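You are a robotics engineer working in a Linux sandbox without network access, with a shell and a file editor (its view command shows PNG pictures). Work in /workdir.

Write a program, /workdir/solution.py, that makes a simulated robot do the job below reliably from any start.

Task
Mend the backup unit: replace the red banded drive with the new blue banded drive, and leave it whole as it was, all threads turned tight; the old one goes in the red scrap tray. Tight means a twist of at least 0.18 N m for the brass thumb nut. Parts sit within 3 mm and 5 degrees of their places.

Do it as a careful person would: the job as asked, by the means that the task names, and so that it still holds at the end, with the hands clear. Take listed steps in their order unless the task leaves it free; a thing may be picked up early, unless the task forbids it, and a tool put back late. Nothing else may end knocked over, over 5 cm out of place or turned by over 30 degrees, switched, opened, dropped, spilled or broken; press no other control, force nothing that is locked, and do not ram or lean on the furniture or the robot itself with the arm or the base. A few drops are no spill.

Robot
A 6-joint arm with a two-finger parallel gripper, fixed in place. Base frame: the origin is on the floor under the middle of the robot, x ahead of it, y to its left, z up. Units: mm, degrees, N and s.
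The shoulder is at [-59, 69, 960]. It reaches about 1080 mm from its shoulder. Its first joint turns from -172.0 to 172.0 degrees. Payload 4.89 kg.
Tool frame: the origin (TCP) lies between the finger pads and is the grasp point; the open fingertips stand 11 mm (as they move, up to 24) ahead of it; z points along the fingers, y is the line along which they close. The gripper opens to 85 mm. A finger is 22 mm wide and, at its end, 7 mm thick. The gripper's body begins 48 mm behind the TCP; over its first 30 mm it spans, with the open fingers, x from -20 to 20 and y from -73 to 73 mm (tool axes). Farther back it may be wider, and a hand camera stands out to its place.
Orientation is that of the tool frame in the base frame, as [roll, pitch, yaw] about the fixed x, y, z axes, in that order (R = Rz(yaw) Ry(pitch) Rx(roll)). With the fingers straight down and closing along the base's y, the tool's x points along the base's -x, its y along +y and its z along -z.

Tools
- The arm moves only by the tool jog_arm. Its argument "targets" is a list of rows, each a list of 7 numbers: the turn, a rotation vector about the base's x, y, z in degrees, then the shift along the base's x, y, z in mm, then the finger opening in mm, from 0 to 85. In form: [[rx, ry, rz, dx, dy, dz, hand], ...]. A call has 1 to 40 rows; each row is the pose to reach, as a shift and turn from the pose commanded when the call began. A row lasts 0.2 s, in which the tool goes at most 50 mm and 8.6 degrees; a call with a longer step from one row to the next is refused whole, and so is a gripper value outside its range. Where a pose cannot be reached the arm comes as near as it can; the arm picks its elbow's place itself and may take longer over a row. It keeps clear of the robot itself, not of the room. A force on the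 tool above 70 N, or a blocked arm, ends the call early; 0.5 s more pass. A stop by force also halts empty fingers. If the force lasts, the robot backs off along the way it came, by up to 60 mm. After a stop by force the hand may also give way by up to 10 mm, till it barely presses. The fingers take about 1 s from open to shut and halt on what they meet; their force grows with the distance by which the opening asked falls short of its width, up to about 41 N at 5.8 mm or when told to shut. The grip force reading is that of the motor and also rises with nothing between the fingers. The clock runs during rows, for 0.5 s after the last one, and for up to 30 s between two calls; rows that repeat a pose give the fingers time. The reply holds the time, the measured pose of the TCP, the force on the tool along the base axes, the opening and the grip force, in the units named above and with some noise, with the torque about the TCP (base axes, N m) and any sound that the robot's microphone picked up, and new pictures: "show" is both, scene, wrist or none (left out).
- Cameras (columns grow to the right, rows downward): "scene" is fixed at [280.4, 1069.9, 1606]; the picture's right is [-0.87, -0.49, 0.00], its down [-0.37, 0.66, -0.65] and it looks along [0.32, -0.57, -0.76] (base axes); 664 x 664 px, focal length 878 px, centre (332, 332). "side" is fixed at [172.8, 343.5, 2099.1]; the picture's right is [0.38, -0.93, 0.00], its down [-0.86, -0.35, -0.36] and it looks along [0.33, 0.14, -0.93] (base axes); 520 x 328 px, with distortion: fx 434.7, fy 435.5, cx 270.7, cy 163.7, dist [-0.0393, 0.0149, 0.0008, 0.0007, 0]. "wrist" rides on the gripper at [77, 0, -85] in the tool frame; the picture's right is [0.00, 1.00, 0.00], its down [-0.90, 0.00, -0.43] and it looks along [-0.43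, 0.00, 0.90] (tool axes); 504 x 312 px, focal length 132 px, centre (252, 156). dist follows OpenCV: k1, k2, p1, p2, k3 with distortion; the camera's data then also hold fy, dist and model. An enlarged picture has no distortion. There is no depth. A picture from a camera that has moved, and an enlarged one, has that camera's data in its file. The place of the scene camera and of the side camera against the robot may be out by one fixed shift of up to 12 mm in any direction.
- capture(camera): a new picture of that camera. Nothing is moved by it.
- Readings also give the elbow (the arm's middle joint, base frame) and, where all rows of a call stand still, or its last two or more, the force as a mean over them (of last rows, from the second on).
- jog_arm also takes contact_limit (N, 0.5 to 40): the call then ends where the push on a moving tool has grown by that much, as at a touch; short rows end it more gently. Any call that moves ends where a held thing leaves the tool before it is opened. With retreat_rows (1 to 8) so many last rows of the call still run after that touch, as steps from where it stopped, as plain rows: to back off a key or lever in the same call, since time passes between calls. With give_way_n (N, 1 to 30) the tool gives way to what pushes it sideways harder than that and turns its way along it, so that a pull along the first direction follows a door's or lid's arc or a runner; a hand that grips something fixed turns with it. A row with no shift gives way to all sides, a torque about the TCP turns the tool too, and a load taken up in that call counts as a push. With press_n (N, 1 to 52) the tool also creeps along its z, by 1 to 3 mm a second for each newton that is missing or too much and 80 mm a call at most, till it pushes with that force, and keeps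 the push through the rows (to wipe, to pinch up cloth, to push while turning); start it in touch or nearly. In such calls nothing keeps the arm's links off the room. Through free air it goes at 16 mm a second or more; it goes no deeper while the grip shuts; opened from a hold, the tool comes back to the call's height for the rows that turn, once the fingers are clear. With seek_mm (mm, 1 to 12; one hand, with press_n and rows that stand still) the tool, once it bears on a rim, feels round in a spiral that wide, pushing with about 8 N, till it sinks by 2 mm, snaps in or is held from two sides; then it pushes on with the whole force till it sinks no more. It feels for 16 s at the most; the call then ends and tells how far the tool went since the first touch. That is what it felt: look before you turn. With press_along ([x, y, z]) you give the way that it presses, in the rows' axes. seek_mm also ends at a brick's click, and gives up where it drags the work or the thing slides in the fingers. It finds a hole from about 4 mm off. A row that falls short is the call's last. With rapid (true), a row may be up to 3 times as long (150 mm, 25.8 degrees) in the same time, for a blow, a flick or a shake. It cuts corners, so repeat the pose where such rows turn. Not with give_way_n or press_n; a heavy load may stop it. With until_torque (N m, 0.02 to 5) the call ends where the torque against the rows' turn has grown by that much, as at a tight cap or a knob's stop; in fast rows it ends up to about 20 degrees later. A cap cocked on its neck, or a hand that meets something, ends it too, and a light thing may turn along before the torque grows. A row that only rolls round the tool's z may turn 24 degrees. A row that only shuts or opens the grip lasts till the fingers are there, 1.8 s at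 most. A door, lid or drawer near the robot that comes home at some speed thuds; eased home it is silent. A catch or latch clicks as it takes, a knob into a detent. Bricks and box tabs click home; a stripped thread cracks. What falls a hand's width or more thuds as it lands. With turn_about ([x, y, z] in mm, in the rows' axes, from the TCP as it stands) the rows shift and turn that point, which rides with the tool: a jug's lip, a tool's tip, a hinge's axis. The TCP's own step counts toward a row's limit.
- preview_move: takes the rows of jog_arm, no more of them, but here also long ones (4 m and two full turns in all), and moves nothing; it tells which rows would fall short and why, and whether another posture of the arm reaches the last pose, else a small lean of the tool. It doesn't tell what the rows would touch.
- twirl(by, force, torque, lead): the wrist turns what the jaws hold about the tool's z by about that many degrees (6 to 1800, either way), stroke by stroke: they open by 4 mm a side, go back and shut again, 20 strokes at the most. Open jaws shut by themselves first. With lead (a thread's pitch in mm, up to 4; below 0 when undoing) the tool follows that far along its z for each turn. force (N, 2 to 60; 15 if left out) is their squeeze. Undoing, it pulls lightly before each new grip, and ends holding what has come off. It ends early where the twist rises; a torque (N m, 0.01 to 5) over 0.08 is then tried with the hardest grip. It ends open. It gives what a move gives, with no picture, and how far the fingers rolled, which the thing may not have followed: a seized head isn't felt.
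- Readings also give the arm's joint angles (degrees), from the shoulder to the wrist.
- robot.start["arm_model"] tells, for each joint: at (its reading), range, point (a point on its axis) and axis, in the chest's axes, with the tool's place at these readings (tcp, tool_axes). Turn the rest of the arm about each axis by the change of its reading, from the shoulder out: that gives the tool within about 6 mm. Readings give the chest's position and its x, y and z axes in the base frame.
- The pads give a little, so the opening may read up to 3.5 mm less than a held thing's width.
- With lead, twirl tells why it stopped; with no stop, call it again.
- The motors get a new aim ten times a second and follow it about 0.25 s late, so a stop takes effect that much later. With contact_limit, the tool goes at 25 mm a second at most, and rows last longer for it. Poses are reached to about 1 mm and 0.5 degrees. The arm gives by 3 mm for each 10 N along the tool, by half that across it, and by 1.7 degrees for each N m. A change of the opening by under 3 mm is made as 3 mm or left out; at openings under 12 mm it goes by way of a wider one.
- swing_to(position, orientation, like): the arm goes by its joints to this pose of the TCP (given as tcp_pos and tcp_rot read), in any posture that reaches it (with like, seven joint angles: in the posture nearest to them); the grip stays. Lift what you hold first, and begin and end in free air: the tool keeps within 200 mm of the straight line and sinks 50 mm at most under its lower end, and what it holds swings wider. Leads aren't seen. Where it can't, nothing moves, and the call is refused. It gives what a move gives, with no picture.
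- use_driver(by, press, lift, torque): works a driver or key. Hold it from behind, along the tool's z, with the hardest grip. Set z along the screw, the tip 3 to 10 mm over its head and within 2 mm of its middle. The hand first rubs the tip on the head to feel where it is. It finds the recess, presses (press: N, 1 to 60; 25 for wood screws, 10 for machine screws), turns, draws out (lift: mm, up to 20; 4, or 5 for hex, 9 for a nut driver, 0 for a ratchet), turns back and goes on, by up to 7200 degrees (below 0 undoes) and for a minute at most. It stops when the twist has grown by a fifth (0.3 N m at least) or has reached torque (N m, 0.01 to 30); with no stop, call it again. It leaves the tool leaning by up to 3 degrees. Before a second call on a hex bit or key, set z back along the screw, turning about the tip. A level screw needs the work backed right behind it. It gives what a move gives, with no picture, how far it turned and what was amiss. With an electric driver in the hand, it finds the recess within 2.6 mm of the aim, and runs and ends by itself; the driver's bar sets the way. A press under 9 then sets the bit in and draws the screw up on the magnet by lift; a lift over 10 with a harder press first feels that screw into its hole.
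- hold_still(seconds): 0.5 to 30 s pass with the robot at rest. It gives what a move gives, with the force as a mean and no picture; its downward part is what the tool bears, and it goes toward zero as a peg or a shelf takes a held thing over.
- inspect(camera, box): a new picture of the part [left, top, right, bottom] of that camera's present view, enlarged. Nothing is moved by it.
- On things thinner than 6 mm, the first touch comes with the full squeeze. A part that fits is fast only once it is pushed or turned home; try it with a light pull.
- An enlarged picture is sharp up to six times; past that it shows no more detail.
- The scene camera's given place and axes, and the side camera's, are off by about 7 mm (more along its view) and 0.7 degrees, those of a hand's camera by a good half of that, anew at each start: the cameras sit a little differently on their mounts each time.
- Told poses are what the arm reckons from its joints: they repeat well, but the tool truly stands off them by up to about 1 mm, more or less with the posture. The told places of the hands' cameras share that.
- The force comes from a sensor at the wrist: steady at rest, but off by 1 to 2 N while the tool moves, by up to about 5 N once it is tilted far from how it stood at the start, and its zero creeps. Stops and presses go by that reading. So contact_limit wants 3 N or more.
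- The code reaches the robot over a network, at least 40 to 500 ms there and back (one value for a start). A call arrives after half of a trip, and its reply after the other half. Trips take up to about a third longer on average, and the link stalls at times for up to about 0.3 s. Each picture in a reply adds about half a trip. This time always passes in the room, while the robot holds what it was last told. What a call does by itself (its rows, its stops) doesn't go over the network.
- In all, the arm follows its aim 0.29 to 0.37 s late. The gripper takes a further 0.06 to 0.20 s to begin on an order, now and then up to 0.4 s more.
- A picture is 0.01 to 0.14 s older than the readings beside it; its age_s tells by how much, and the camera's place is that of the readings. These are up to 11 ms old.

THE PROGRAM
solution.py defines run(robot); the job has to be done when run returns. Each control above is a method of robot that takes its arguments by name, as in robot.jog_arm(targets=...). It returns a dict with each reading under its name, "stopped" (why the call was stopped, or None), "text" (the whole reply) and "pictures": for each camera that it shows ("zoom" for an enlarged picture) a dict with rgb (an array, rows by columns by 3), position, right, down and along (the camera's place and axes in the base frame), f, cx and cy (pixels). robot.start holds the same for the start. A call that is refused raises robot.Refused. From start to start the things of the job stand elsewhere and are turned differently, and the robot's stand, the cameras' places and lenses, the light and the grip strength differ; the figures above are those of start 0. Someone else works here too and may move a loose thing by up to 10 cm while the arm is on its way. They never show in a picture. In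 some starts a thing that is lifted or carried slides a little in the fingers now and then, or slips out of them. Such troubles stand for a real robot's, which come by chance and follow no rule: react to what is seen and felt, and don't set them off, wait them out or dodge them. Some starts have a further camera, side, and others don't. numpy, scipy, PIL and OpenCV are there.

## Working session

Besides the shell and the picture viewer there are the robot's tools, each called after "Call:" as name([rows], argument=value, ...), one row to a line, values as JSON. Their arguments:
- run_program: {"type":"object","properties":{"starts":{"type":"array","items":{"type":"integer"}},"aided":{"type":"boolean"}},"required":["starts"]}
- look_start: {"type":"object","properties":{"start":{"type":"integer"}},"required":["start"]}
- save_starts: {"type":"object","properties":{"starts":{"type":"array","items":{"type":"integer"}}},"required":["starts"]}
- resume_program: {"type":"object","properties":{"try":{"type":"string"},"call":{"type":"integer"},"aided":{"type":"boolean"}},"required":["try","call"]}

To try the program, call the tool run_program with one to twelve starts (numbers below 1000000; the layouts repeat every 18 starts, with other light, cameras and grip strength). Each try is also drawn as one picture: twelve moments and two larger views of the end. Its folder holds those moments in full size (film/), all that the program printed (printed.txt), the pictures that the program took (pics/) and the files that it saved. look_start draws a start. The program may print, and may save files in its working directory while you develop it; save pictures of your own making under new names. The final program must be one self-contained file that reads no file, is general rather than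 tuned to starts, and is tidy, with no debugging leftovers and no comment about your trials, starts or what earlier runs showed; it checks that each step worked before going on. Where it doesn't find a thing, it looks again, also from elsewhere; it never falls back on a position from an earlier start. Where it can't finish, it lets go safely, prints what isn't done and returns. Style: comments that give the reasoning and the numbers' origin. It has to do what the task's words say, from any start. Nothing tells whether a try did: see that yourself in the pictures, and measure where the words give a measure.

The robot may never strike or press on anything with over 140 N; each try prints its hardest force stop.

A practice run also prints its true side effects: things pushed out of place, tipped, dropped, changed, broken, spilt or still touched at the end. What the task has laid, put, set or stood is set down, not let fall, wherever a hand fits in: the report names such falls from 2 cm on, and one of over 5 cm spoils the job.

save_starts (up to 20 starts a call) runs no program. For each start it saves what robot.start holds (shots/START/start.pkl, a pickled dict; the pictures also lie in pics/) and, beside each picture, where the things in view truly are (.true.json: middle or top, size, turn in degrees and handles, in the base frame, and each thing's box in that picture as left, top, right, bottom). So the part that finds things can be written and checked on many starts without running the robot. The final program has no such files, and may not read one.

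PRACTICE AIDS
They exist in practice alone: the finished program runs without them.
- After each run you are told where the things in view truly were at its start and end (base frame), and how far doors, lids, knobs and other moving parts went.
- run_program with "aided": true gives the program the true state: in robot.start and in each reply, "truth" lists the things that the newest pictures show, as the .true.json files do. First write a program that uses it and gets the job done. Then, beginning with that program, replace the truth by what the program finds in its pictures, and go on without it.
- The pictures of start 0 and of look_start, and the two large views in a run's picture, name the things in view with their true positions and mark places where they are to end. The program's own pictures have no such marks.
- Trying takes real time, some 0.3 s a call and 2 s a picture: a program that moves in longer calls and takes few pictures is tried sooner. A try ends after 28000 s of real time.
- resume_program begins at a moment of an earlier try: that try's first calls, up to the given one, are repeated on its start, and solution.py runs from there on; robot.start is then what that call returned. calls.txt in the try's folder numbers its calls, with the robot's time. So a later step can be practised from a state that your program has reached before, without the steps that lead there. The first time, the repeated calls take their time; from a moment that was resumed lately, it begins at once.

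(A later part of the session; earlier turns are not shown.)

View /workdir/dev/b.png

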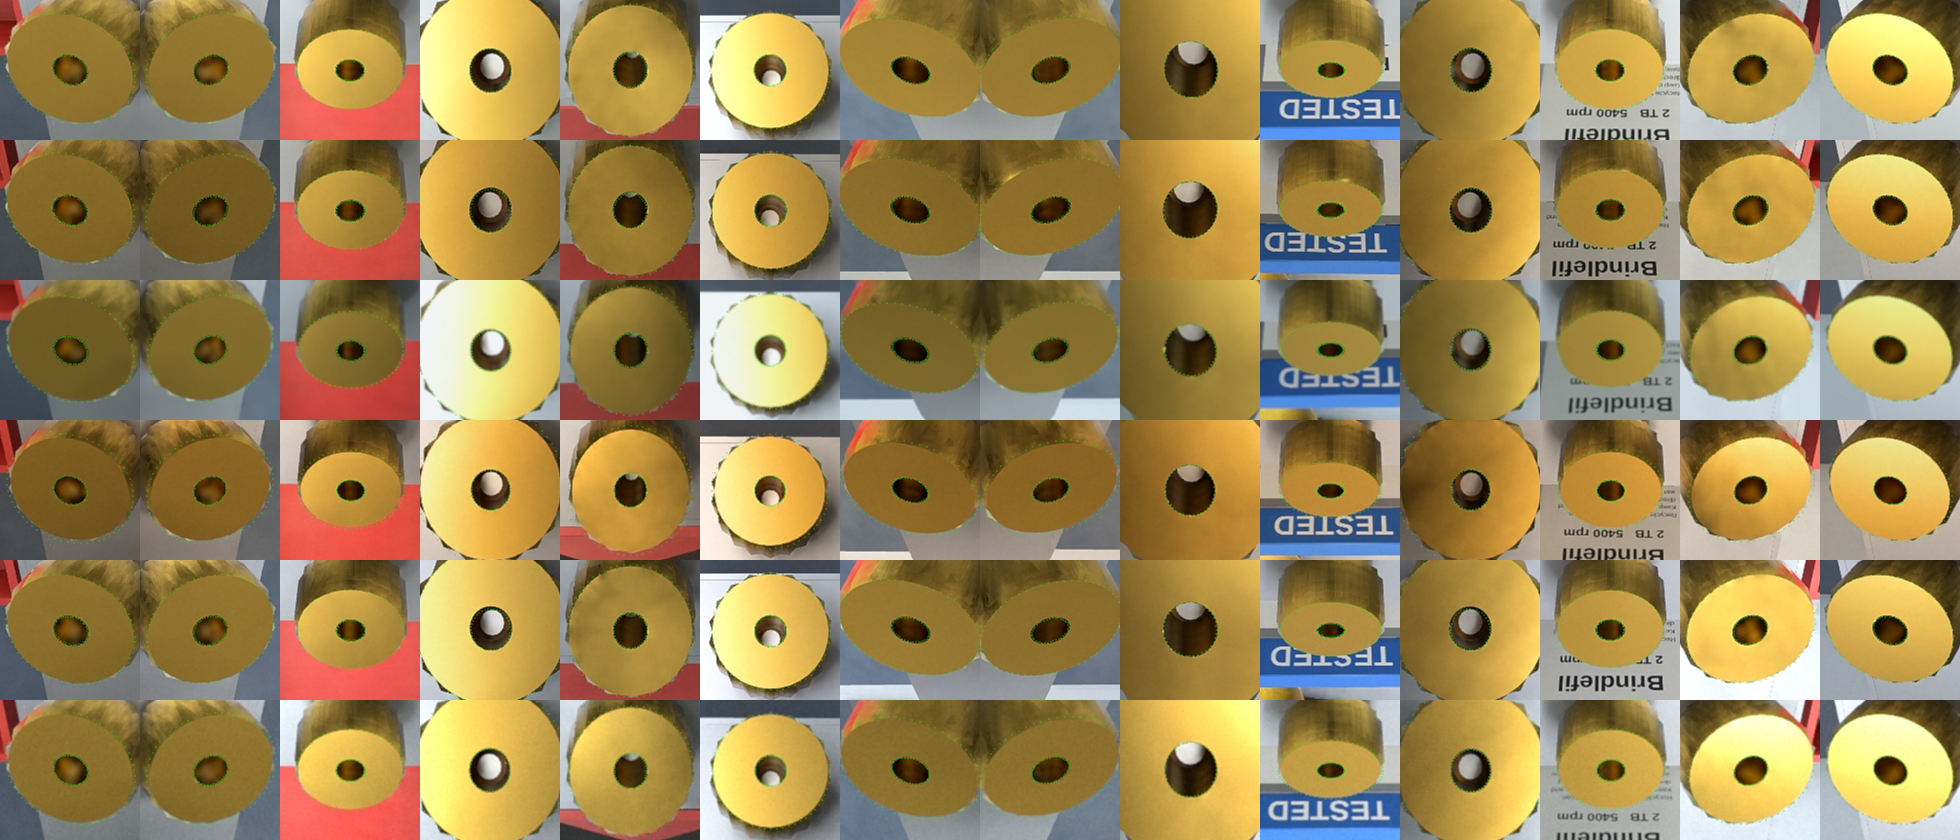

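```bash
cd /workdir; ls; ls dev src runs; cat src/*.py; cat dev/base.py dev/lib.py
```

```text
dev
pics
runs
shots
solution.py
src
start0
dev:
a.png
b.png
base.py
ex1.py
ex2.py
ex3.py
ex4.py
lib.py
m0.png
m1.png
mont.py
ms.png
reach.py
t1.py

runs:
002_start9
003_start9
004_start9
005_start9
006_start11
006_start15
006_start3
006_start4
007_start11
008_start11
009_start10
009_start16
009_start2
009_start4
009_start5
009_start7

src:
00_head.py
20_geom.py
30_view.py
import cv2
import numpy as np
from scipy.ndimage import gaussian_filter1d
from scipy.optimize import least_squares
from scipy.spatial.transform import Rotation
# ---------------------------------------------------------------- geometry

UP = np.array([0.0, 0.0, 1.0])


def vec(*values):
    return np.array(values, float)


def unit(v):
    return v / np.linalg.norm(v)


def turn(rotvec):
    """Rotation matrix of a rotation vector in degrees."""
    return Rotation.from_rotvec(np.array(rotvec, float), degrees=True).as_matrix()


def turn_vector(matrix):
    return Rotation.from_matrix(matrix).as_rotvec(degrees=True)


def heading(v):
    return np.degrees(np.arctan2(v[1], v[0]))


def bearing(degrees):
    return vec(np.cos(np.radians(degrees)), np.sin(np.radians(degrees)), 0)


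def wrap(degrees, period=360.0):
    return (degrees + period / 2) % period - period / 2


class Pose:
    """A frame: origin p and axes R (columns). a * b chains frames, a(points) maps points."""

    def __init__(self, p=(0, 0, 0), R=np.eye(3)):
        self.p, self.R = np.array(p, float), np.array(R, float)

    def __call__(self, points):
        return np.asarray(points, float) @ self.R.T + self.p

    def __mul__(self, other):
        return Pose(self(other.p), self.R @ other.R)

    def inv(self):
        return Pose(-self.R.T @ self.p, self.R.T)

    def shifted(self, d):
        return Pose(self.p + d, self.R)

    def nudged(self, x):
        """Shifted by x[:3] and turned by x[3:], both in its own axes."""
        return self * Pose(x[:3], turn(x[3:]))

    @property
    def yaw(self):
        return heading(self.R[:, 0])

    @property
    def tilt(self):
        return np.degrees(np.arccos(np.clip(self.R[2, 2], -1, 1)))


def level(p, yaw=0.0):
    return Pose(p, turn(yaw * UP))


def hand(side, lean=0.0):
    """Tool axes with the fingers down and the camera (tool x) towards the heading `side`.
    A positive lean tips the fingers that way too, which puts the camera on top."""
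    return turn(side * UP) @ turn([0, -lean, 0]) @ np.diag([1.0, -1.0, -1.0])
# ---------------------------------------------------------------- pictures

def yellowness(rgb):
    return (np.minimum(rgb[..., 0], rgb[..., 1]) - rgb[..., 2]) / (rgb.max(-1) + 20)


def blueness(rgb):
    return (rgb[..., 2] - rgb[..., 0]) / (rgb.max(-1) + 20)


def redness(rgb):
    return (rgb[..., 0] - rgb[..., 1:].max(-1)) / (rgb.max(-1) + 20)


def darkness(rgb):
    return -0.5 * np.log(rgb.mean(-1) + 20)


class View:
    """A picture with its pinhole camera. `fix` corrects the told camera pose and
    `gains` takes the colour cast out."""

    def __init__(self, picture, fix=Pose(), gains=1.0):
        axes = np.array([picture["right"], picture["down"], picture["along"]]).T
        self.told = Pose(picture["position"], Rotation.from_matrix(axes).as_matrix())
        self.pose = self.told * fix
        self.f = picture["f"]
        # cx and cy count from the picture's corner, array indices from a pixel's middle.
        self.centre = vec(picture["cx"] - 0.5, picture["cy"] - 0.5)
        self.rgb = (picture["rgb"] * np.float32(gains)).astype(np.float32)
        self.size = np.array(self.rgb.shape[1::-1])

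    def project(self, points):
        local = self.pose.inv()(points)
        return self.f * local[..., :2] / np.maximum(local[..., 2:], 1.0) + self.centre

    def on_plane(self, pixel, z):
        ray = self.pose.R @ np.append((np.asarray(pixel) - self.centre) / self.f, 1.0)
        return self.pose.p + ray * (z - self.pose.p[2]) / ray[2]

    def inside(self, pixels, margin=0):
        return np.all((pixels >= margin) & (pixels <= self.size - 1 - margin), axis=-1)

    def colours(self, pixels):
        """Colours at an array of pixels; black outside the picture."""
        grid = np.float32(pixels).reshape(-1, pixels.shape[-2], 2)
        found = cv2.remap(self.rgb, grid[..., 0], grid[..., 1], cv2.INTER_LINEAR)
        return found.reshape(pixels.shape[:-1] + (3,))

    def scale(self, point):
        """Pixels per mm at a point."""
        return self.f / max(self.pose.inv()(point)[2], 1.0)


class Plan:
    """A view redrawn to scale on the x-y plane of a frame, `half` mm to each side."""

    def __init__(self, view, frame, half, step):
        self.frame, self.step = frame, step
        self.n = int(half / step)
        ticks = np.arange(-self.n, self.n + 1) * step
        x, y = np.meshgrid(ticks, ticks)
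        pixels = view.project(frame(np.dstack([x, y, 0 * x])))
        self.seen = view.inside(pixels)
        self.rgb = view.colours(pixels)

    def point(self, column, row):
        return self.frame([(column - self.n) * self.step, (row - self.n) * self.step, 0])

    def blobs(self, mask, least):
        """Patches of the mask over `least` mm2, largest first: (frame with x along the
        patch, length, width, area) of the tightest rectangle round each."""
        mask = cv2.morphologyEx(np.uint8(mask & self.seen), cv2.MORPH_OPEN, np.ones((2, 2)))
        found = []
        for outline in cv2.findContours(mask, cv2.RETR_EXTERNAL, cv2.CHAIN_APPROX_NONE)[0]:
            area = (cv2.contourArea(outline) + len(outline) / 2) * self.step ** 2
            if area >= least:
                (column, row), (a, b), angle = cv2.minAreaRect(outline)
                axes = self.frame.R @ turn((angle + 90 * (a < b)) * UP)
                found.append((Pose(self.point(column - 0.5, row - 0.5), axes),
                              (max(a, b) + 1) * self.step, (min(a, b) + 1) * self.step, area))
        return sorted(found, key=lambda blob: -blob[3])


# ---------------------------------------------------------------- fitting shapes to edges
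# A shape is a function of the eye's place in the shape's own frame. It returns its visible
# edges as groups (points, tangents, outward directions, feature); the feature is a colour
# measure that falls when the edge is crossed outwards, or None for any change of colour.

def circle(centre, radius, feature, count=48):
    angle = np.linspace(0, 2 * np.pi, count, endpoint=False)
    out = np.stack([np.cos(angle), np.sin(angle), 0 * angle], 1)
    return vec(*centre) + radius * out, np.cross(UP, out), out, feature


def box_outline(eye, low, high, feature, spacing=2.0, trim=1.5):
    """The silhouette of a box: the edges between a face that is seen and one that is not."""
    bounds, groups = (vec(*low), vec(*high)), []
    for along in range(3):
        i, j = (along + 1) % 3, (along + 2) % 3
        for si, sj in ((0, 0), (0, 1), (1, 0), (1, 1)):
            out = np.zeros(3)
            out[i], out[j] = 2 * si - 1, 2 * sj - 1
            if ((eye[i] - bounds[si][i]) * out[i] > 0) == ((eye[j] - bounds[sj][j]) * out[j] > 0):
                continue
            run = np.arange(low[along] + trim, high[along] - trim + 0.01, spacing)
            points = np.zeros((len(run), 3))
            points[:, along], points[:, i], points[:, j] = run, bounds[si][i], bounds[sj][j]
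            groups.append((points, np.tile(np.eye(3)[along], (len(run), 1)),
                           np.tile(out, (len(run), 1)), feature))
    return groups


def find_edges(view, shape, pose, reach, hidden=None):
    """Searches across each edge of the shape, `reach` mm to either side. Returns the
    shape's points, the pixels found for them, the normals there, and the number sought."""
    found, sought = [], 0
    for points, tangents, outward, feature in shape(pose.inv()(view.pose.p)):
        at = view.project(pose(points))
        along = view.project(pose(points + 0.1 * tangents)) - at
        along /= np.linalg.norm(along, axis=1, keepdims=True) + 1e-9
        normal = along[:, ::-1] * [1, -1]
        normal *= np.sign(np.sum(normal * (view.project(pose(points + 0.1 * outward)) - at), 1))[:, None]
        span = max(2.5, reach * view.scale(pose(points.mean(0))))
        usable = view.inside(at, 4)
        if hidden is not None:
            usable &= ~hidden(view, pose(points))
        if not usable.any():
            continue
        points, at, along, normal = points[usable], at[usable], along[usable], normal[usable]
        sought += len(at)
        offsets = np.arange(-np.ceil(span) - 2, np.ceil(span) + 2.1, 0.5)
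        line = at[:, None] + offsets[:, None] * normal[:, None]
        profile = sum(view.colours(line + k * along[:, None]) for k in (-1, 0, 1)) / 3
        profile = gaussian_filter1d(profile, 1.5, axis=1)
        if feature is None:
            log = np.log(profile + 20)
            slope = 0.4 * np.linalg.norm(log[:, 4:] - log[:, :-4], axis=2)
        else:
            slope = feature(profile[:, :-4]) - feature(profile[:, 4:])
        offsets = offsets[2:-2]
        slope = slope * view.inside(line[:, 2:-2], 3)
        # Of two edges the one nearer to where it was expected is preferred.
        best = np.argmax((slope * np.exp(-0.5 * (offsets / span) ** 2))[:, 1:-1], 1) + 1
        left, peak, right = (slope[np.arange(len(at)), best + k] for k in (-1, 0, 1))
        offset = offsets[best] + 0.5 * np.clip(
            0.5 * (right - left) / np.maximum(2 * peak - left - right, 1e-6), -1, 1)
        good = peak > 0.03  # the grain makes steps of about 0.01
        found.append((points[good], (at + offset[:, None] * normal)[good], normal[good]))
    if not found:
        return np.zeros((0, 3)), np.zeros((0, 2)), np.zeros((0, 2)), 0
    return (*(np.concatenate(part) for part in zip(*found)), sought)


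def fit_shape(views, shape, guess, spread, reaches=(2.5, 1.2, 0.6), hidden=None):
    """The pose near `guess` that lays the shape on the edges of the views, and the share of
    its edge points that then lie on an edge. `spread` tells how far the guess may be off
    (3 shifts in mm, 3 turns in degrees, in the shape's axes); 0 keeps that part fixed."""
    spread = vec(*spread)
    x, share = np.zeros(6), 0.0
    for reach in reaches:
        edges = [find_edges(view, shape, guess.nudged(x * spread), reach, hidden) for view in views]
        if sum(len(edge[0]) for edge in edges) < 12:
            return guess, 0.0

        def misses(x):
            pose = guess.nudged(x * spread)
            return np.concatenate([np.sum((view.project(pose(points)) - pixels) * normals, 1)
                                   for view, (points, pixels, normals, _) in zip(views, edges)])

        for width in np.maximum(0.8, reach * views[0].scale(guess.p) * vec(0.6, 0.3, 0.15, 0.15)):
            miss = misses(x)
            slopes = np.stack([(misses(x + 1e-3 * e) - miss) / 1e-3 for e in np.eye(6)], 1)
            # Cauchy weights. Neighbouring points err alike, so each counts only as a
            # measurement good to 2 pixels against the guess.
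            weights = 0.25 / (1 + (miss / width) ** 2)
            x = x - np.linalg.solve(slopes.T * weights @ slopes + np.eye(6),
                                    slopes.T @ (weights * miss) + x)
        share = np.sum(np.abs(misses(x)) < 1.5) / sum(edge[3] for edge in edges)
    return guess.nudged(x * spread), share
import numpy as np, cv2, json, pickle
from scipy.spatial.transform import Rotation as Rot
UP = np.array([0., 0., 1.])
def rmat(rpy): return Rot.from_euler('xyz', rpy, degrees=True).as_matrix()
def rz(d): return Rot.from_euler('z', d, degrees=True).as_matrix()
def hand(az, lean=0.):
    """camera side towards azimuth az; lean>0 tips the fingers towards the camera side (camera on top)"""
    return rz(az) @ Rot.from_euler('y', -lean, degrees=True).as_matrix() @ np.diag([1., -1., -1.])
LOG=open('log.txt','w')
def log(*a): print(*a,file=LOG,flush=True)
def sb(o, tag=''):
    log(tag, 't',o['t'], 'p',o['tcp_pos'],'r',o['tcp_rot'],'F',o.get('mean force',o['ft_force']),'M',o['ft_torque'],'w',o['grip_width'],'gf',o['grip_force'],'el',o['joint angles'][3],'j6',o['joint angles'][6], (o['stopped'] or '')[:70], {k:v for k,v in o.items() if k not in STD and not k.startswith('stopped') and not k.startswith('joints allow')} or '')
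STD = {'stopped','t','tcp_pos','tcp_rot','mean force','ft_force','ft_torque','grip_width','grip_force','joint angles','elbow','chest position','chest axes','pictures','text','truth','arm_model'}
def tr(o, key=''):
    for t in o.get('truth', []):
        if key in t['name'] and 'centre' in t and 'size' in t: log('   ', t['name'], t['centre'], t['size'], t['yaw'], t['tilt'], t['foot_top_z'])
def stretch(p, R):
    z = R[:, 2]; w = p - 242*z - [60, 0, 960]
    q = np.arctan2(w[1], w[0]) - np.arcsin(134/np.hypot(*w[:2]))
    v = np.array([-np.sin(q), np.cos(q), 0]); a = np.cross(z, v); a /= np.linalg.norm(a)
    return np.linalg.norm(w - 134*v - 100*a)
class Arm:
    def __init__(s, robot):
        s.r = robot; s.take(robot.start); s.g = min(85., robot.start['grip_width'])
    def take(s, o):
        s.o = o; s.p = np.array(o['tcp_pos'], float); s.R = rmat(o['tcp_rot']); s.w = o['grip_width']
        s.F = np.array(o.get('mean force', o['ft_force'])); s.M = np.array(o['ft_torque']); s.j = o['joint angles']
        return o
    def jog(s, rows, **kw):
        rows = [[float(v) for v in r] for r in rows]
        s.g = rows[-1][6]
        return s.take(s.r.jog_arm(targets=rows, **kw))
    def rel(s, d=(0,0,0), rv=(0,0,0), g=None, step=45., rstep=8., hold=0, **kw):
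        d = np.array(d, float); rv = np.array(rv, float); g = s.g if g is None else g
        n = int(max(1, np.ceil(np.linalg.norm(d)/step), np.ceil(np.linalg.norm(rv)/rstep)))
        rows = [[*(rv*k/n), *(d*k/n), g] for k in range(1, n+1)]
        return s.jog(rows + [rows[-1]]*hold, **kw)
    def go(s, p=None, R=None, **kw):
        d = np.zeros(3) if p is None else np.array(p, float) - s.p
        rv = np.zeros(3) if R is None else Rot.from_matrix(R @ s.R.T).as_rotvec(degrees=True)
        return s.rel(d, rv, **kw)
    def grip(s, g): return s.jog([[0,0,0,0,0,0,g]])
    def roll_to(s, j6):
        d = j6 - s.j[6]
        if abs(d) > 1: return s.rel(rv=s.R[:,2]*d, rstep=22)
    def face(s, az):
        # roll so that the camera side faces azimuth az
        s.roll_to((s.j[0] + 180 - az + 180) % 360 - 180)
    def zoom(s, pt, k=6):
        pc = np.array([77,0,-85.]); d = s.R.T @ (np.array(pt) - s.p) - pc
        x, y, z = d[1], d @ [-0.903,0,-0.4295], d @ [-0.4295,0,0.903]
        u, v = 252+131.5*x/z, 156+131.5*y/z; w, h = 252/k, 156/k
        u = np.clip(u, w, 504-w); v = np.clip(v, h, 312-h)
        return s.r.inspect(camera='wrist', box=[int(round(t)) for t in (u-w, v-h, u+w, v+h)])
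import glob, pickle, json, sys
for f in sorted(glob.glob('/workdir/src/*.py')): exec(compile(open(f).read(), f, 'exec'))
np.set_printoptions(precision=2,suppress=True,linewidth=200)
def draw(view, shape, pose, img=None, col=(0,255,0), k=1):
    if img is None: img=cv2.resize(np.clip(view.rgb,0,255).astype(np.uint8)[:,:,::-1],None,fx=k,fy=k,interpolation=cv2.INTER_CUBIC)
    for g in shape(pose.inv()(view.pose.p)):
        for u in view.project(pose(g[0])):
            u=(u+0.5)*k-0.5
            if 0<=u[0]<img.shape[1]-1 and 0<=u[1]<img.shape[0]-1: img[int(round(u[1])),int(round(u[0]))]=col
    return img
def grid(ims, cols, path):
    H=max(a.shape[0] for a in ims); W=max(a.shape[1] for a in ims); rows=(len(ims)+cols-1)//cols
    M=np.zeros((rows*H,cols*W,3),np.uint8)
    for i,a in enumerate(ims): M[i//cols*H:i//cols*H+a.shape[0], i%cols*W:i%cols*W+a.shape[1]]=a
    cv2.imwrite(path,M)
def loadpic(path):
    d=json.load(open(path[:-4]+'.json')); d={k:(np.array(v) if isinstance(v,list) else v) for k,v in d.items()}
    d['rgb']=cv2.imread(path)[:,:,::-1].copy(); return d
```

```bash
cd /workdir; cat dev/t1.py; cat dev/ex1.py dev/ex2.py dev/ex3.py dev/ex4.py; nproc; free -g
```

```text
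exec(open('/workdir/dev/lib.py').read())
RH,RR=3.2,12.3
def nut_top(eye): return [circle((0,0,0),RH,None,40),circle((0,0,0),RR,None,60)]
def hole(eye): return [circle((0,0,0),RH,None,48)]
def spot_nut(view, frame, half):
    plan=Plan(view,frame,half+15,0.4)
    log=cv2.GaussianBlur(np.log(plan.rgb+20),(0,0),0.8)
    gx,gy=cv2.Sobel(log,cv2.CV_32F,1,0)/8,cv2.Sobel(log,cv2.CV_32F,0,1)/8
    xx,xy,yy=(gx*gx).sum(2),(gx*gy).sum(2),(gy*gy).sum(2); m=xx+yy
    c2,s2=(xx-yy)/(m+0.001),2*xy/(m+0.001); e=m/(m+0.001)
    t=np.arange(-36,37)*0.4; X,Y=np.meshgrid(t,t); r=np.hypot(X,Y); a=np.arctan2(Y,X)
    band=lambda r0,w:(lambda k:k/k.sum())(np.exp(-0.5*((r-r0)/w)**2))
    ring=band(RH,0.3)+band(RR,0.5); face=((r>4.5)&(r<11))/((r>4.5)&(r<11)).sum()
    f=lambda im,k:cv2.filter2D(np.float32(im),-1,np.float32(k))
    score=f(c2,ring*np.cos(2*a))+f(s2,ring*np.sin(2*a))-f(e,face)+f(np.clip(yellowness(plan.rgb)/0.3,0,1),face)
    row,col=np.unravel_index(np.argmax(score),score.shape)
    return Pose(plan.point(col,row),frame.R),score.max()
ims=[]
for s in (4,5,10,16,7,2):
    c,D=pickle.load(open(f'runs/009_start{s}/cal.pkl','rb')); obs=[]; sc=[]
    for t,p,q,R in D:
        if not t.startswith('nut'): continue
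        sg=int(t.split()[-1]); v=View(p)
        g,score=spot_nut(v,level(c+[0,62*sg,893]),15)
        g,sh=fit_shape([v],hole,g,(3,3,3,0,0,0),(1.0,0.6,0.4))
        sc.append((score,sh)); obs.append((sg,v,v.project(g.p),q,R,t))
        im=draw(v,nut_top,g); u=v.project(g.p).astype(int); ims.append(cv2.getRectSubPix(im,(140,140),tuple(map(float,u))))
    print(s,np.min(sc,0))
    for mode in ('cam','tcp'):
        mount=np.mean([R.T@(v.told.p-q) for _,v,_,q,R,_ in obs],0)
        def res(x):
            fix=Pose().nudged(x[:6]); out=[]
            for sg,v,u,q,R,t in obs:
                v.pose=(v.told if mode=='cam' else Pose(q+R@mount,v.told.R))*fix
                P=x[6:9] if sg<0 else x[9:12]
                out+=list((v.project(P)-u)/v.scale(P))
            return np.array(out+list(0.15*x[:3]/4)+list(0.15*x[3:6]/0.4))
        r=least_squares(res,np.r_[np.zeros(6),c+[0,-62,893],c+[0,62,893]])
        print('  ',mode,r.x[:6],r.x[6:9]-c-[0,-62,893],r.x[9:]-c-[0,62,893],'rms %.3f max %.2f'%(np.sqrt(np.mean(r.fun[:-6]**2)),np.abs(r.fun[:-6]).max()), 'mean b',np.mean([v.told.p-q-R@mount for _,v,_,q,R,_ in obs],0))
grid(ims,14,'dev/b.png')
def turn_rows(a, axis_pt, deg, dz, g, leaned):
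    n = int(np.ceil(abs(deg)/(8.4 if leaned else 23.)))
    rows=[]
    for k in range(1,n+1):
        d = (rz(deg*k/n)-np.eye(3)) @ (a.p-axis_pt) if leaned else np.zeros(3)
        rows.append([0,0,deg*k/n,d[0],d[1],dz*k/n,g])
    return rows
def undo(a, n, park):
    G = np.array([n[0], n[1], 886.])
    leaned = stretch(G+[0,0,45], hand(0)) > 810
    az0 = np.degrees(np.arctan2(n[1], n[0]-60)) + 180 - 8
    if leaned:
        lean=-20; half = max(h for h in range(20,100,5) if all(stretch(G+[0,0,20]-16*hand(az0+s*h,lean)[:,2], hand(az0+s*h,lean))<810 for s in (-1,1)))
        print('leaned', half)
        a.face(az0); R=hand(az0,lean); a.go(G+[0,0,45]-16*R[:,2], R, g=40)
        R=hand(az0-half,lean); a.go(G+[0,0,20]-16*R[:,2], R); sb(a.o,'above')
        a.go(G-16*R[:,2], R, step=10); a.go(G-16*R[:,2], R); span=2*half
    else:
        a.go(G+[0,0,45], g=40); a.roll_to(165); R=hand(a.j[0]+180-a.j[6]); a.go(G+[0,0,13], R, step=10); a.go(G+[0,0,13], R); span=330
    sb(a.o,'at nut'); tot=0
    for i in range(30):
        g = 0 if i==0 else 20
        rows=[[0,0,0,0,0,0,g]]+turn_rows(a,G,span,span/360,g,leaned); tot+=span
        if tot>2000:
            l=list(rows[-1]); l[5]+=2; rows+= [l]*4
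        z0=a.p[2]; a.jog(rows); sb(a.o,'undo %d'%tot)
        if tot>2000:
            if a.p[2]-z0>span/360+1.2: break
            a.rel([0,0,-2])
        a.jog([[0,0,0,0,0,0,36]]+turn_rows(a,G,-span,0,36,leaned))
    a.rel([0,0,12],step=6); sb(a.o,'lifted')
    if leaned:
        R=hand(az0,lean); a.go(G+[0,0,22]-16*R[:,2], R)
    else: a.face(180); R=hand(180)
    tr(a.zoom(a.p+10*a.R[:,2]),'nut')
    a.rel([-100,0,0]); k=16 if leaned else 13
    a.go(np.array([*park,765.])-k*R[:,2], R)
    a.rel([0,0,-20],step=2,contact_limit=4); sb(a.o,'down')
    a.grip(44); a.rel([0,0,60]); tr(a.zoom([*park,750]),'nut')
    a.go([*park,940], hand(180))
def run(robot):
    a = Arm(robot)
    T = {t['name']:t for t in robot.start['truth']}
    c = np.array(T['silver unit lid']['centre']); c[2]=0
    a.go(c+[-100,-60,1020], hand(180))
    undo(a, c+[0,62,0], c[:2]+[-130,130])
    undo(a, c+[0,-62,0], c[:2]+[-130,-130])
    a.face(270); a.go(c+[0,0,940], hand(270), g=40); a.zoom(c+[0,0,880],3)
    a.go(c+[0,0,900],step=10); a.grip(0); sb(a.o,'lid')
    a.rel([0,0,70],step=8,hold=3); sb(a.o,'lid up'); tr(a.zoom(c+[0,0,950],2),'lid')
    a.rel([-170,0,0],step=20); a.go(c+[-170,0,830],step=20); a.rel([0,0,-25],step=2,contact_limit=5); sb(a.o,'lid down')
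    a.grip(40); a.rel([0,0,130]); 
    a.go(c+[0,0,940], hand(270)); o=a.zoom(c+[0,0,860],3); tr(o)
    robot.capture(camera='wrist')
    a.zoom(c+[0,-62,870]); a.zoom(c+[0,62,870])
    a.face(180); a.go(c+[-30,0,920], hand(180)); a.zoom(c+[0,0,860],3); a.zoom(c+[0,-50,850]);a.zoom(c+[0,0,850])
def fine(a,p,R):
    for i in range(3):
        a.go(p,R,step=10)
        if np.linalg.norm(a.p-p)<0.3: break
    sb(a.o,'fine %d'%i)
def run(robot):
    a = Arm(robot); c=np.array([565,554,0.]); a.g=40
    a.go(c+[0,0,940]); a.face(90); R=hand(90); a.go(c+[0,0,920],R); sb(a.o)
    for d in (0.3,0.3,0.3,-0.3,-0.3,-0.3):
        a.rel([d,0,0]); sb(a.o,'small %.1f'%d)
    a.rel(hold=3); sb(a.o,'still')
    fine(a,c+[0,0,885],R); a.zoom(c+[0,0,870],2); a.grip(0); sb(a.o,'bar')
    a.rel([0,0,40],step=8,hold=2); sb(a.o,'bar up'); tr(a.zoom(c+[0,0,910],2),'bar'); a.zoom(c+[0,62,910])
    a.rel([-265,0,0],step=30); a.go(c+[-265,0,775]); a.rel([0,0,-20],step=2,contact_limit=4); sb(a.o,'bar down')
    a.grip(40); a.rel([0,0,60]); tr(a.zoom(c+[-265,0,750],2.5),'bar')
    a.go(c+[-265,0,920]); a.go(c+[0,0,920],R,g=85); a.zoom(c+[0,0,860],3)
    fine(a,c+[0,0,848],R); a.zoom(c+[0,0,860],2.5); a.grip(0); sb(a.o,'red')
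    for k in range(6):
        a.rel([0,0,2],hold=2); sb(a.o,'pull')
    a.rel([0,0,100],step=10,hold=2); sb(a.o,'out'); tr(a.zoom(c+[0,0,900],2.5),'red b')
    a.rel([0,0,30]); a.go(c+[0,-205,960]); R45=hand(90,45); a.go(c+[0,-215,900],R45); sb(a.o,'over tray'); tr(robot.capture(camera='scene'),'red b')
    # far bottom edge of the drive 88 ahead of the TCP
    a.go(c+[0,-205+50-62,754+66+8],R45); a.rel([0,0,-15],step=2,contact_limit=3); sb(a.o,'touch')
    a.grip(64); sb(a.o,'ease')
    p0=a.p.copy(); e=p0+88*R45[:,2]
    for ang in (55,65,72,78):
        q=e+88*np.array([0,-np.sin(np.radians(ang)),np.cos(np.radians(ang))])
        a.rel(q-p0,step=3,hold=2); p0=q; sb(a.o,'pivot %d'%ang); tr(robot.capture(camera='wrist'),'red')
    robot.capture(camera='scene')
    a.grip(80); a.rel([0,-30,80]); tr(robot.capture(camera='wrist'),'red')
    a.go(c+[0,-205,960],hand(90,30)); R=hand(90,30); a.go(c+[0,0,960],R,g=85); a.zoom(c+[0,0,825],4); a.go(c+[0,150,930],R); a.go(c+[0,165,880],R); a.zoom(c+[0,170,850],4)
    fine(a,c+[0,168,843],R); a.zoom(c+[0,170,840],3); a.grip(0); sb(a.o,'blue')
    a.rel([0,0,40],step=8,hold=2); sb(a.o,'blue up'); a.go(c+[0,130,995],R); a.go(c+[0,-2,995],R); a.go(c+[0,-2,935],R); tr(a.zoom(c+[0,0,880],3),'blue')
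    fine(a,c+[0,-2,925],R); a.zoom(c+[0,0,825],6)
    a.rel([0,0,-80],step=4,contact_limit=5); sb(a.o,'in')
    for k in range(7):
        a.rel([0,0,-1.5],hold=2); sb(a.o,'push')
    tr(robot.capture(camera='wrist'),'blue')
def fine(a,p,R):
    for i in range(3):
        a.go(p,R,step=10)
        if np.linalg.norm(a.p-p)<0.5: break
    sb(a.o,'fine %d'%i)
def run(robot):
    a = Arm(robot); c=np.array([565,554,0.]); a.g=0
    a.rel([0,0,6]); a.grip(85); a.rel([0,-10,80]); R=hand(90); a.go(c+[0,0,930],R); a.zoom(c+[0,0,860],3)
    a.go(c+[-265,0,930],g=36); a.go(c+[-265,0,790]); a.zoom(c+[-265,0,750],2.5); fine(a,c+[-265,0,765],R); a.grip(0); sb(a.o,'bar')
    a.rel([0,0,150],step=15); a.go(c+[0,0,915],R,step=30); fine(a,c+[0,0,912],R); tr(a.zoom(c+[0,62,890]),'bar'); a.zoom(c+[0,-62,890])
    a.rel([0,0,-32],step=2,contact_limit=4); sb(a.o,'bar on'); a.grip(40); a.rel([0,0,40]); tr(a.zoom(c+[0,0,870],2.5),'bar')
    a.go(c+[-169,0,930]); a.go(c+[-169,0,850]); a.zoom(c+[-169,0,790],2.5); fine(a,c+[-169,0,813],R); a.grip(0); sb(a.o,'lid')
    a.rel([0,0,155],step=15); a.go(c+[0,0,968],R,step=30); tr(a.zoom(c+[0,62,940]),'lid'); a.zoom(c+[0,-62,940])
    a.rel([0,0,-45],step=5,contact_limit=5); sb(a.o); fine(a,c+[0,0,918],R);  tr(a.zoom(c+[0,62,890]),'lid')
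    a.rel([0,0,-25],step=2,contact_limit=5); sb(a.o,'lid on'); a.grip(40); a.rel([0,0,40]); tr(a.zoom(c+[0,0,870],2.5),'lid')
    for n,s,off in (([434,685,0],62,0.),([435,424,0],-62,1.2)):
        n=np.array(n,float); R=hand(180)
        a.go(n+[0,0,930]); a.face(180); a.go(n+[0,0,800],R); fine(a,n+[0,0,766],R); a.grip(0); sb(a.o,'nut')
        a.rel([0,0,155],step=15); a.go(c+[0,s,920],R,step=30); a.roll_to(-165); R=hand(a.j[0]+180-a.j[6]); fine(a,c+[off,s,915],R); tr(a.zoom(c+[0,s,900]),'nut')
        a.rel([0,0,-15],step=1.5,contact_limit=3); sb(a.o,'on stud')
        a.rel([0,0,-1.5],hold=2); sb(a.o,'press'); tr(robot.capture(camera='wrist'),'nut')
        for i in range(10):
            rows=[[0,0,-330*k/15,0,0,-330/360*k/15,20 if i else 0] for k in range(1,16)]
            if i: rows=[[0,0,0,0,0,0,20]]+rows
            a.jog(rows,until_torque=0.12); sb(a.o,'run down'); 
            if i<2: tr(robot.capture(camera='wrist'),'nut')
            if a.o['stopped']: break
            a.jog([[0,0,0,0,0,0,36]]+[[0,0,330*k/15,0,0,0,36] for k in range(1,16)])
        a.grip(36); a.roll_to(0); a.grip(0); sb(a.o,'regrip')
        for k in range(8):
            a.rel(rv=[0,0,-3],hold=2); sb(a.o,'tighten')
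            if abs(a.M[2])>0.45: break
        a.grip(40); a.rel([0,0,40]); tr(robot.capture(camera='wrist'),'nut')
def run(robot):
    a = Arm(robot); D=[]
    T = {t['name']:t for t in robot.start['truth']}
    c = np.array(T['silver unit lid']['centre']); c[2]=0
    def keep(tag,o):
        D.append((tag,list(o['pictures'].values())[0],a.p.copy(),a.R.copy()))
    a.go(c+[-60,-40,1060], hand(180))
    keep('wide',robot.capture(camera='wrist')); keep('z2',a.zoom(c+[0,0,850],2))
    for az,lean in ((180,0),(90,0),(90,30),(180,-20),(270,-20),(270,0),(0,0)):
        if lean==0 or az!=90: a.go(R=hand(a.j[0]+180-a.j[6])); a.face(az)
        a.go(c+[0,0,945],hand(az,lean)); sb(a.o)
        for s in (-1,1): keep('nut %d %d %d'%(az,lean,s),a.zoom(c+[0,62*s,890]))
        if lean==0 and az in (90,180): keep('lid %d'%az,a.zoom(c+[0,0,880],2.5))
    a.face(90); a.go(c+[0,150,900],hand(90,35)); keep('blue',a.zoom(c+[0,170,830],4))
    a.go(c+[0,100,960],hand(90,35)); a.go(c+[0,-240,930],hand(90)); keep('tray',a.zoom(c+[0,-205,760],3))
    a.go(c+[-170,-200,1000]); a.face(180); keep('mat',robot.capture(camera='wrist')); keep('mat2',a.zoom(c+[-170,-150,740],2))
    pickle.dump((c,D),open('cal.pkl','wb'))
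2
               total        used        free      shared  buff/cache   available
Mem:               3           0           3           0           0           3
Swap:              0           0           0
```

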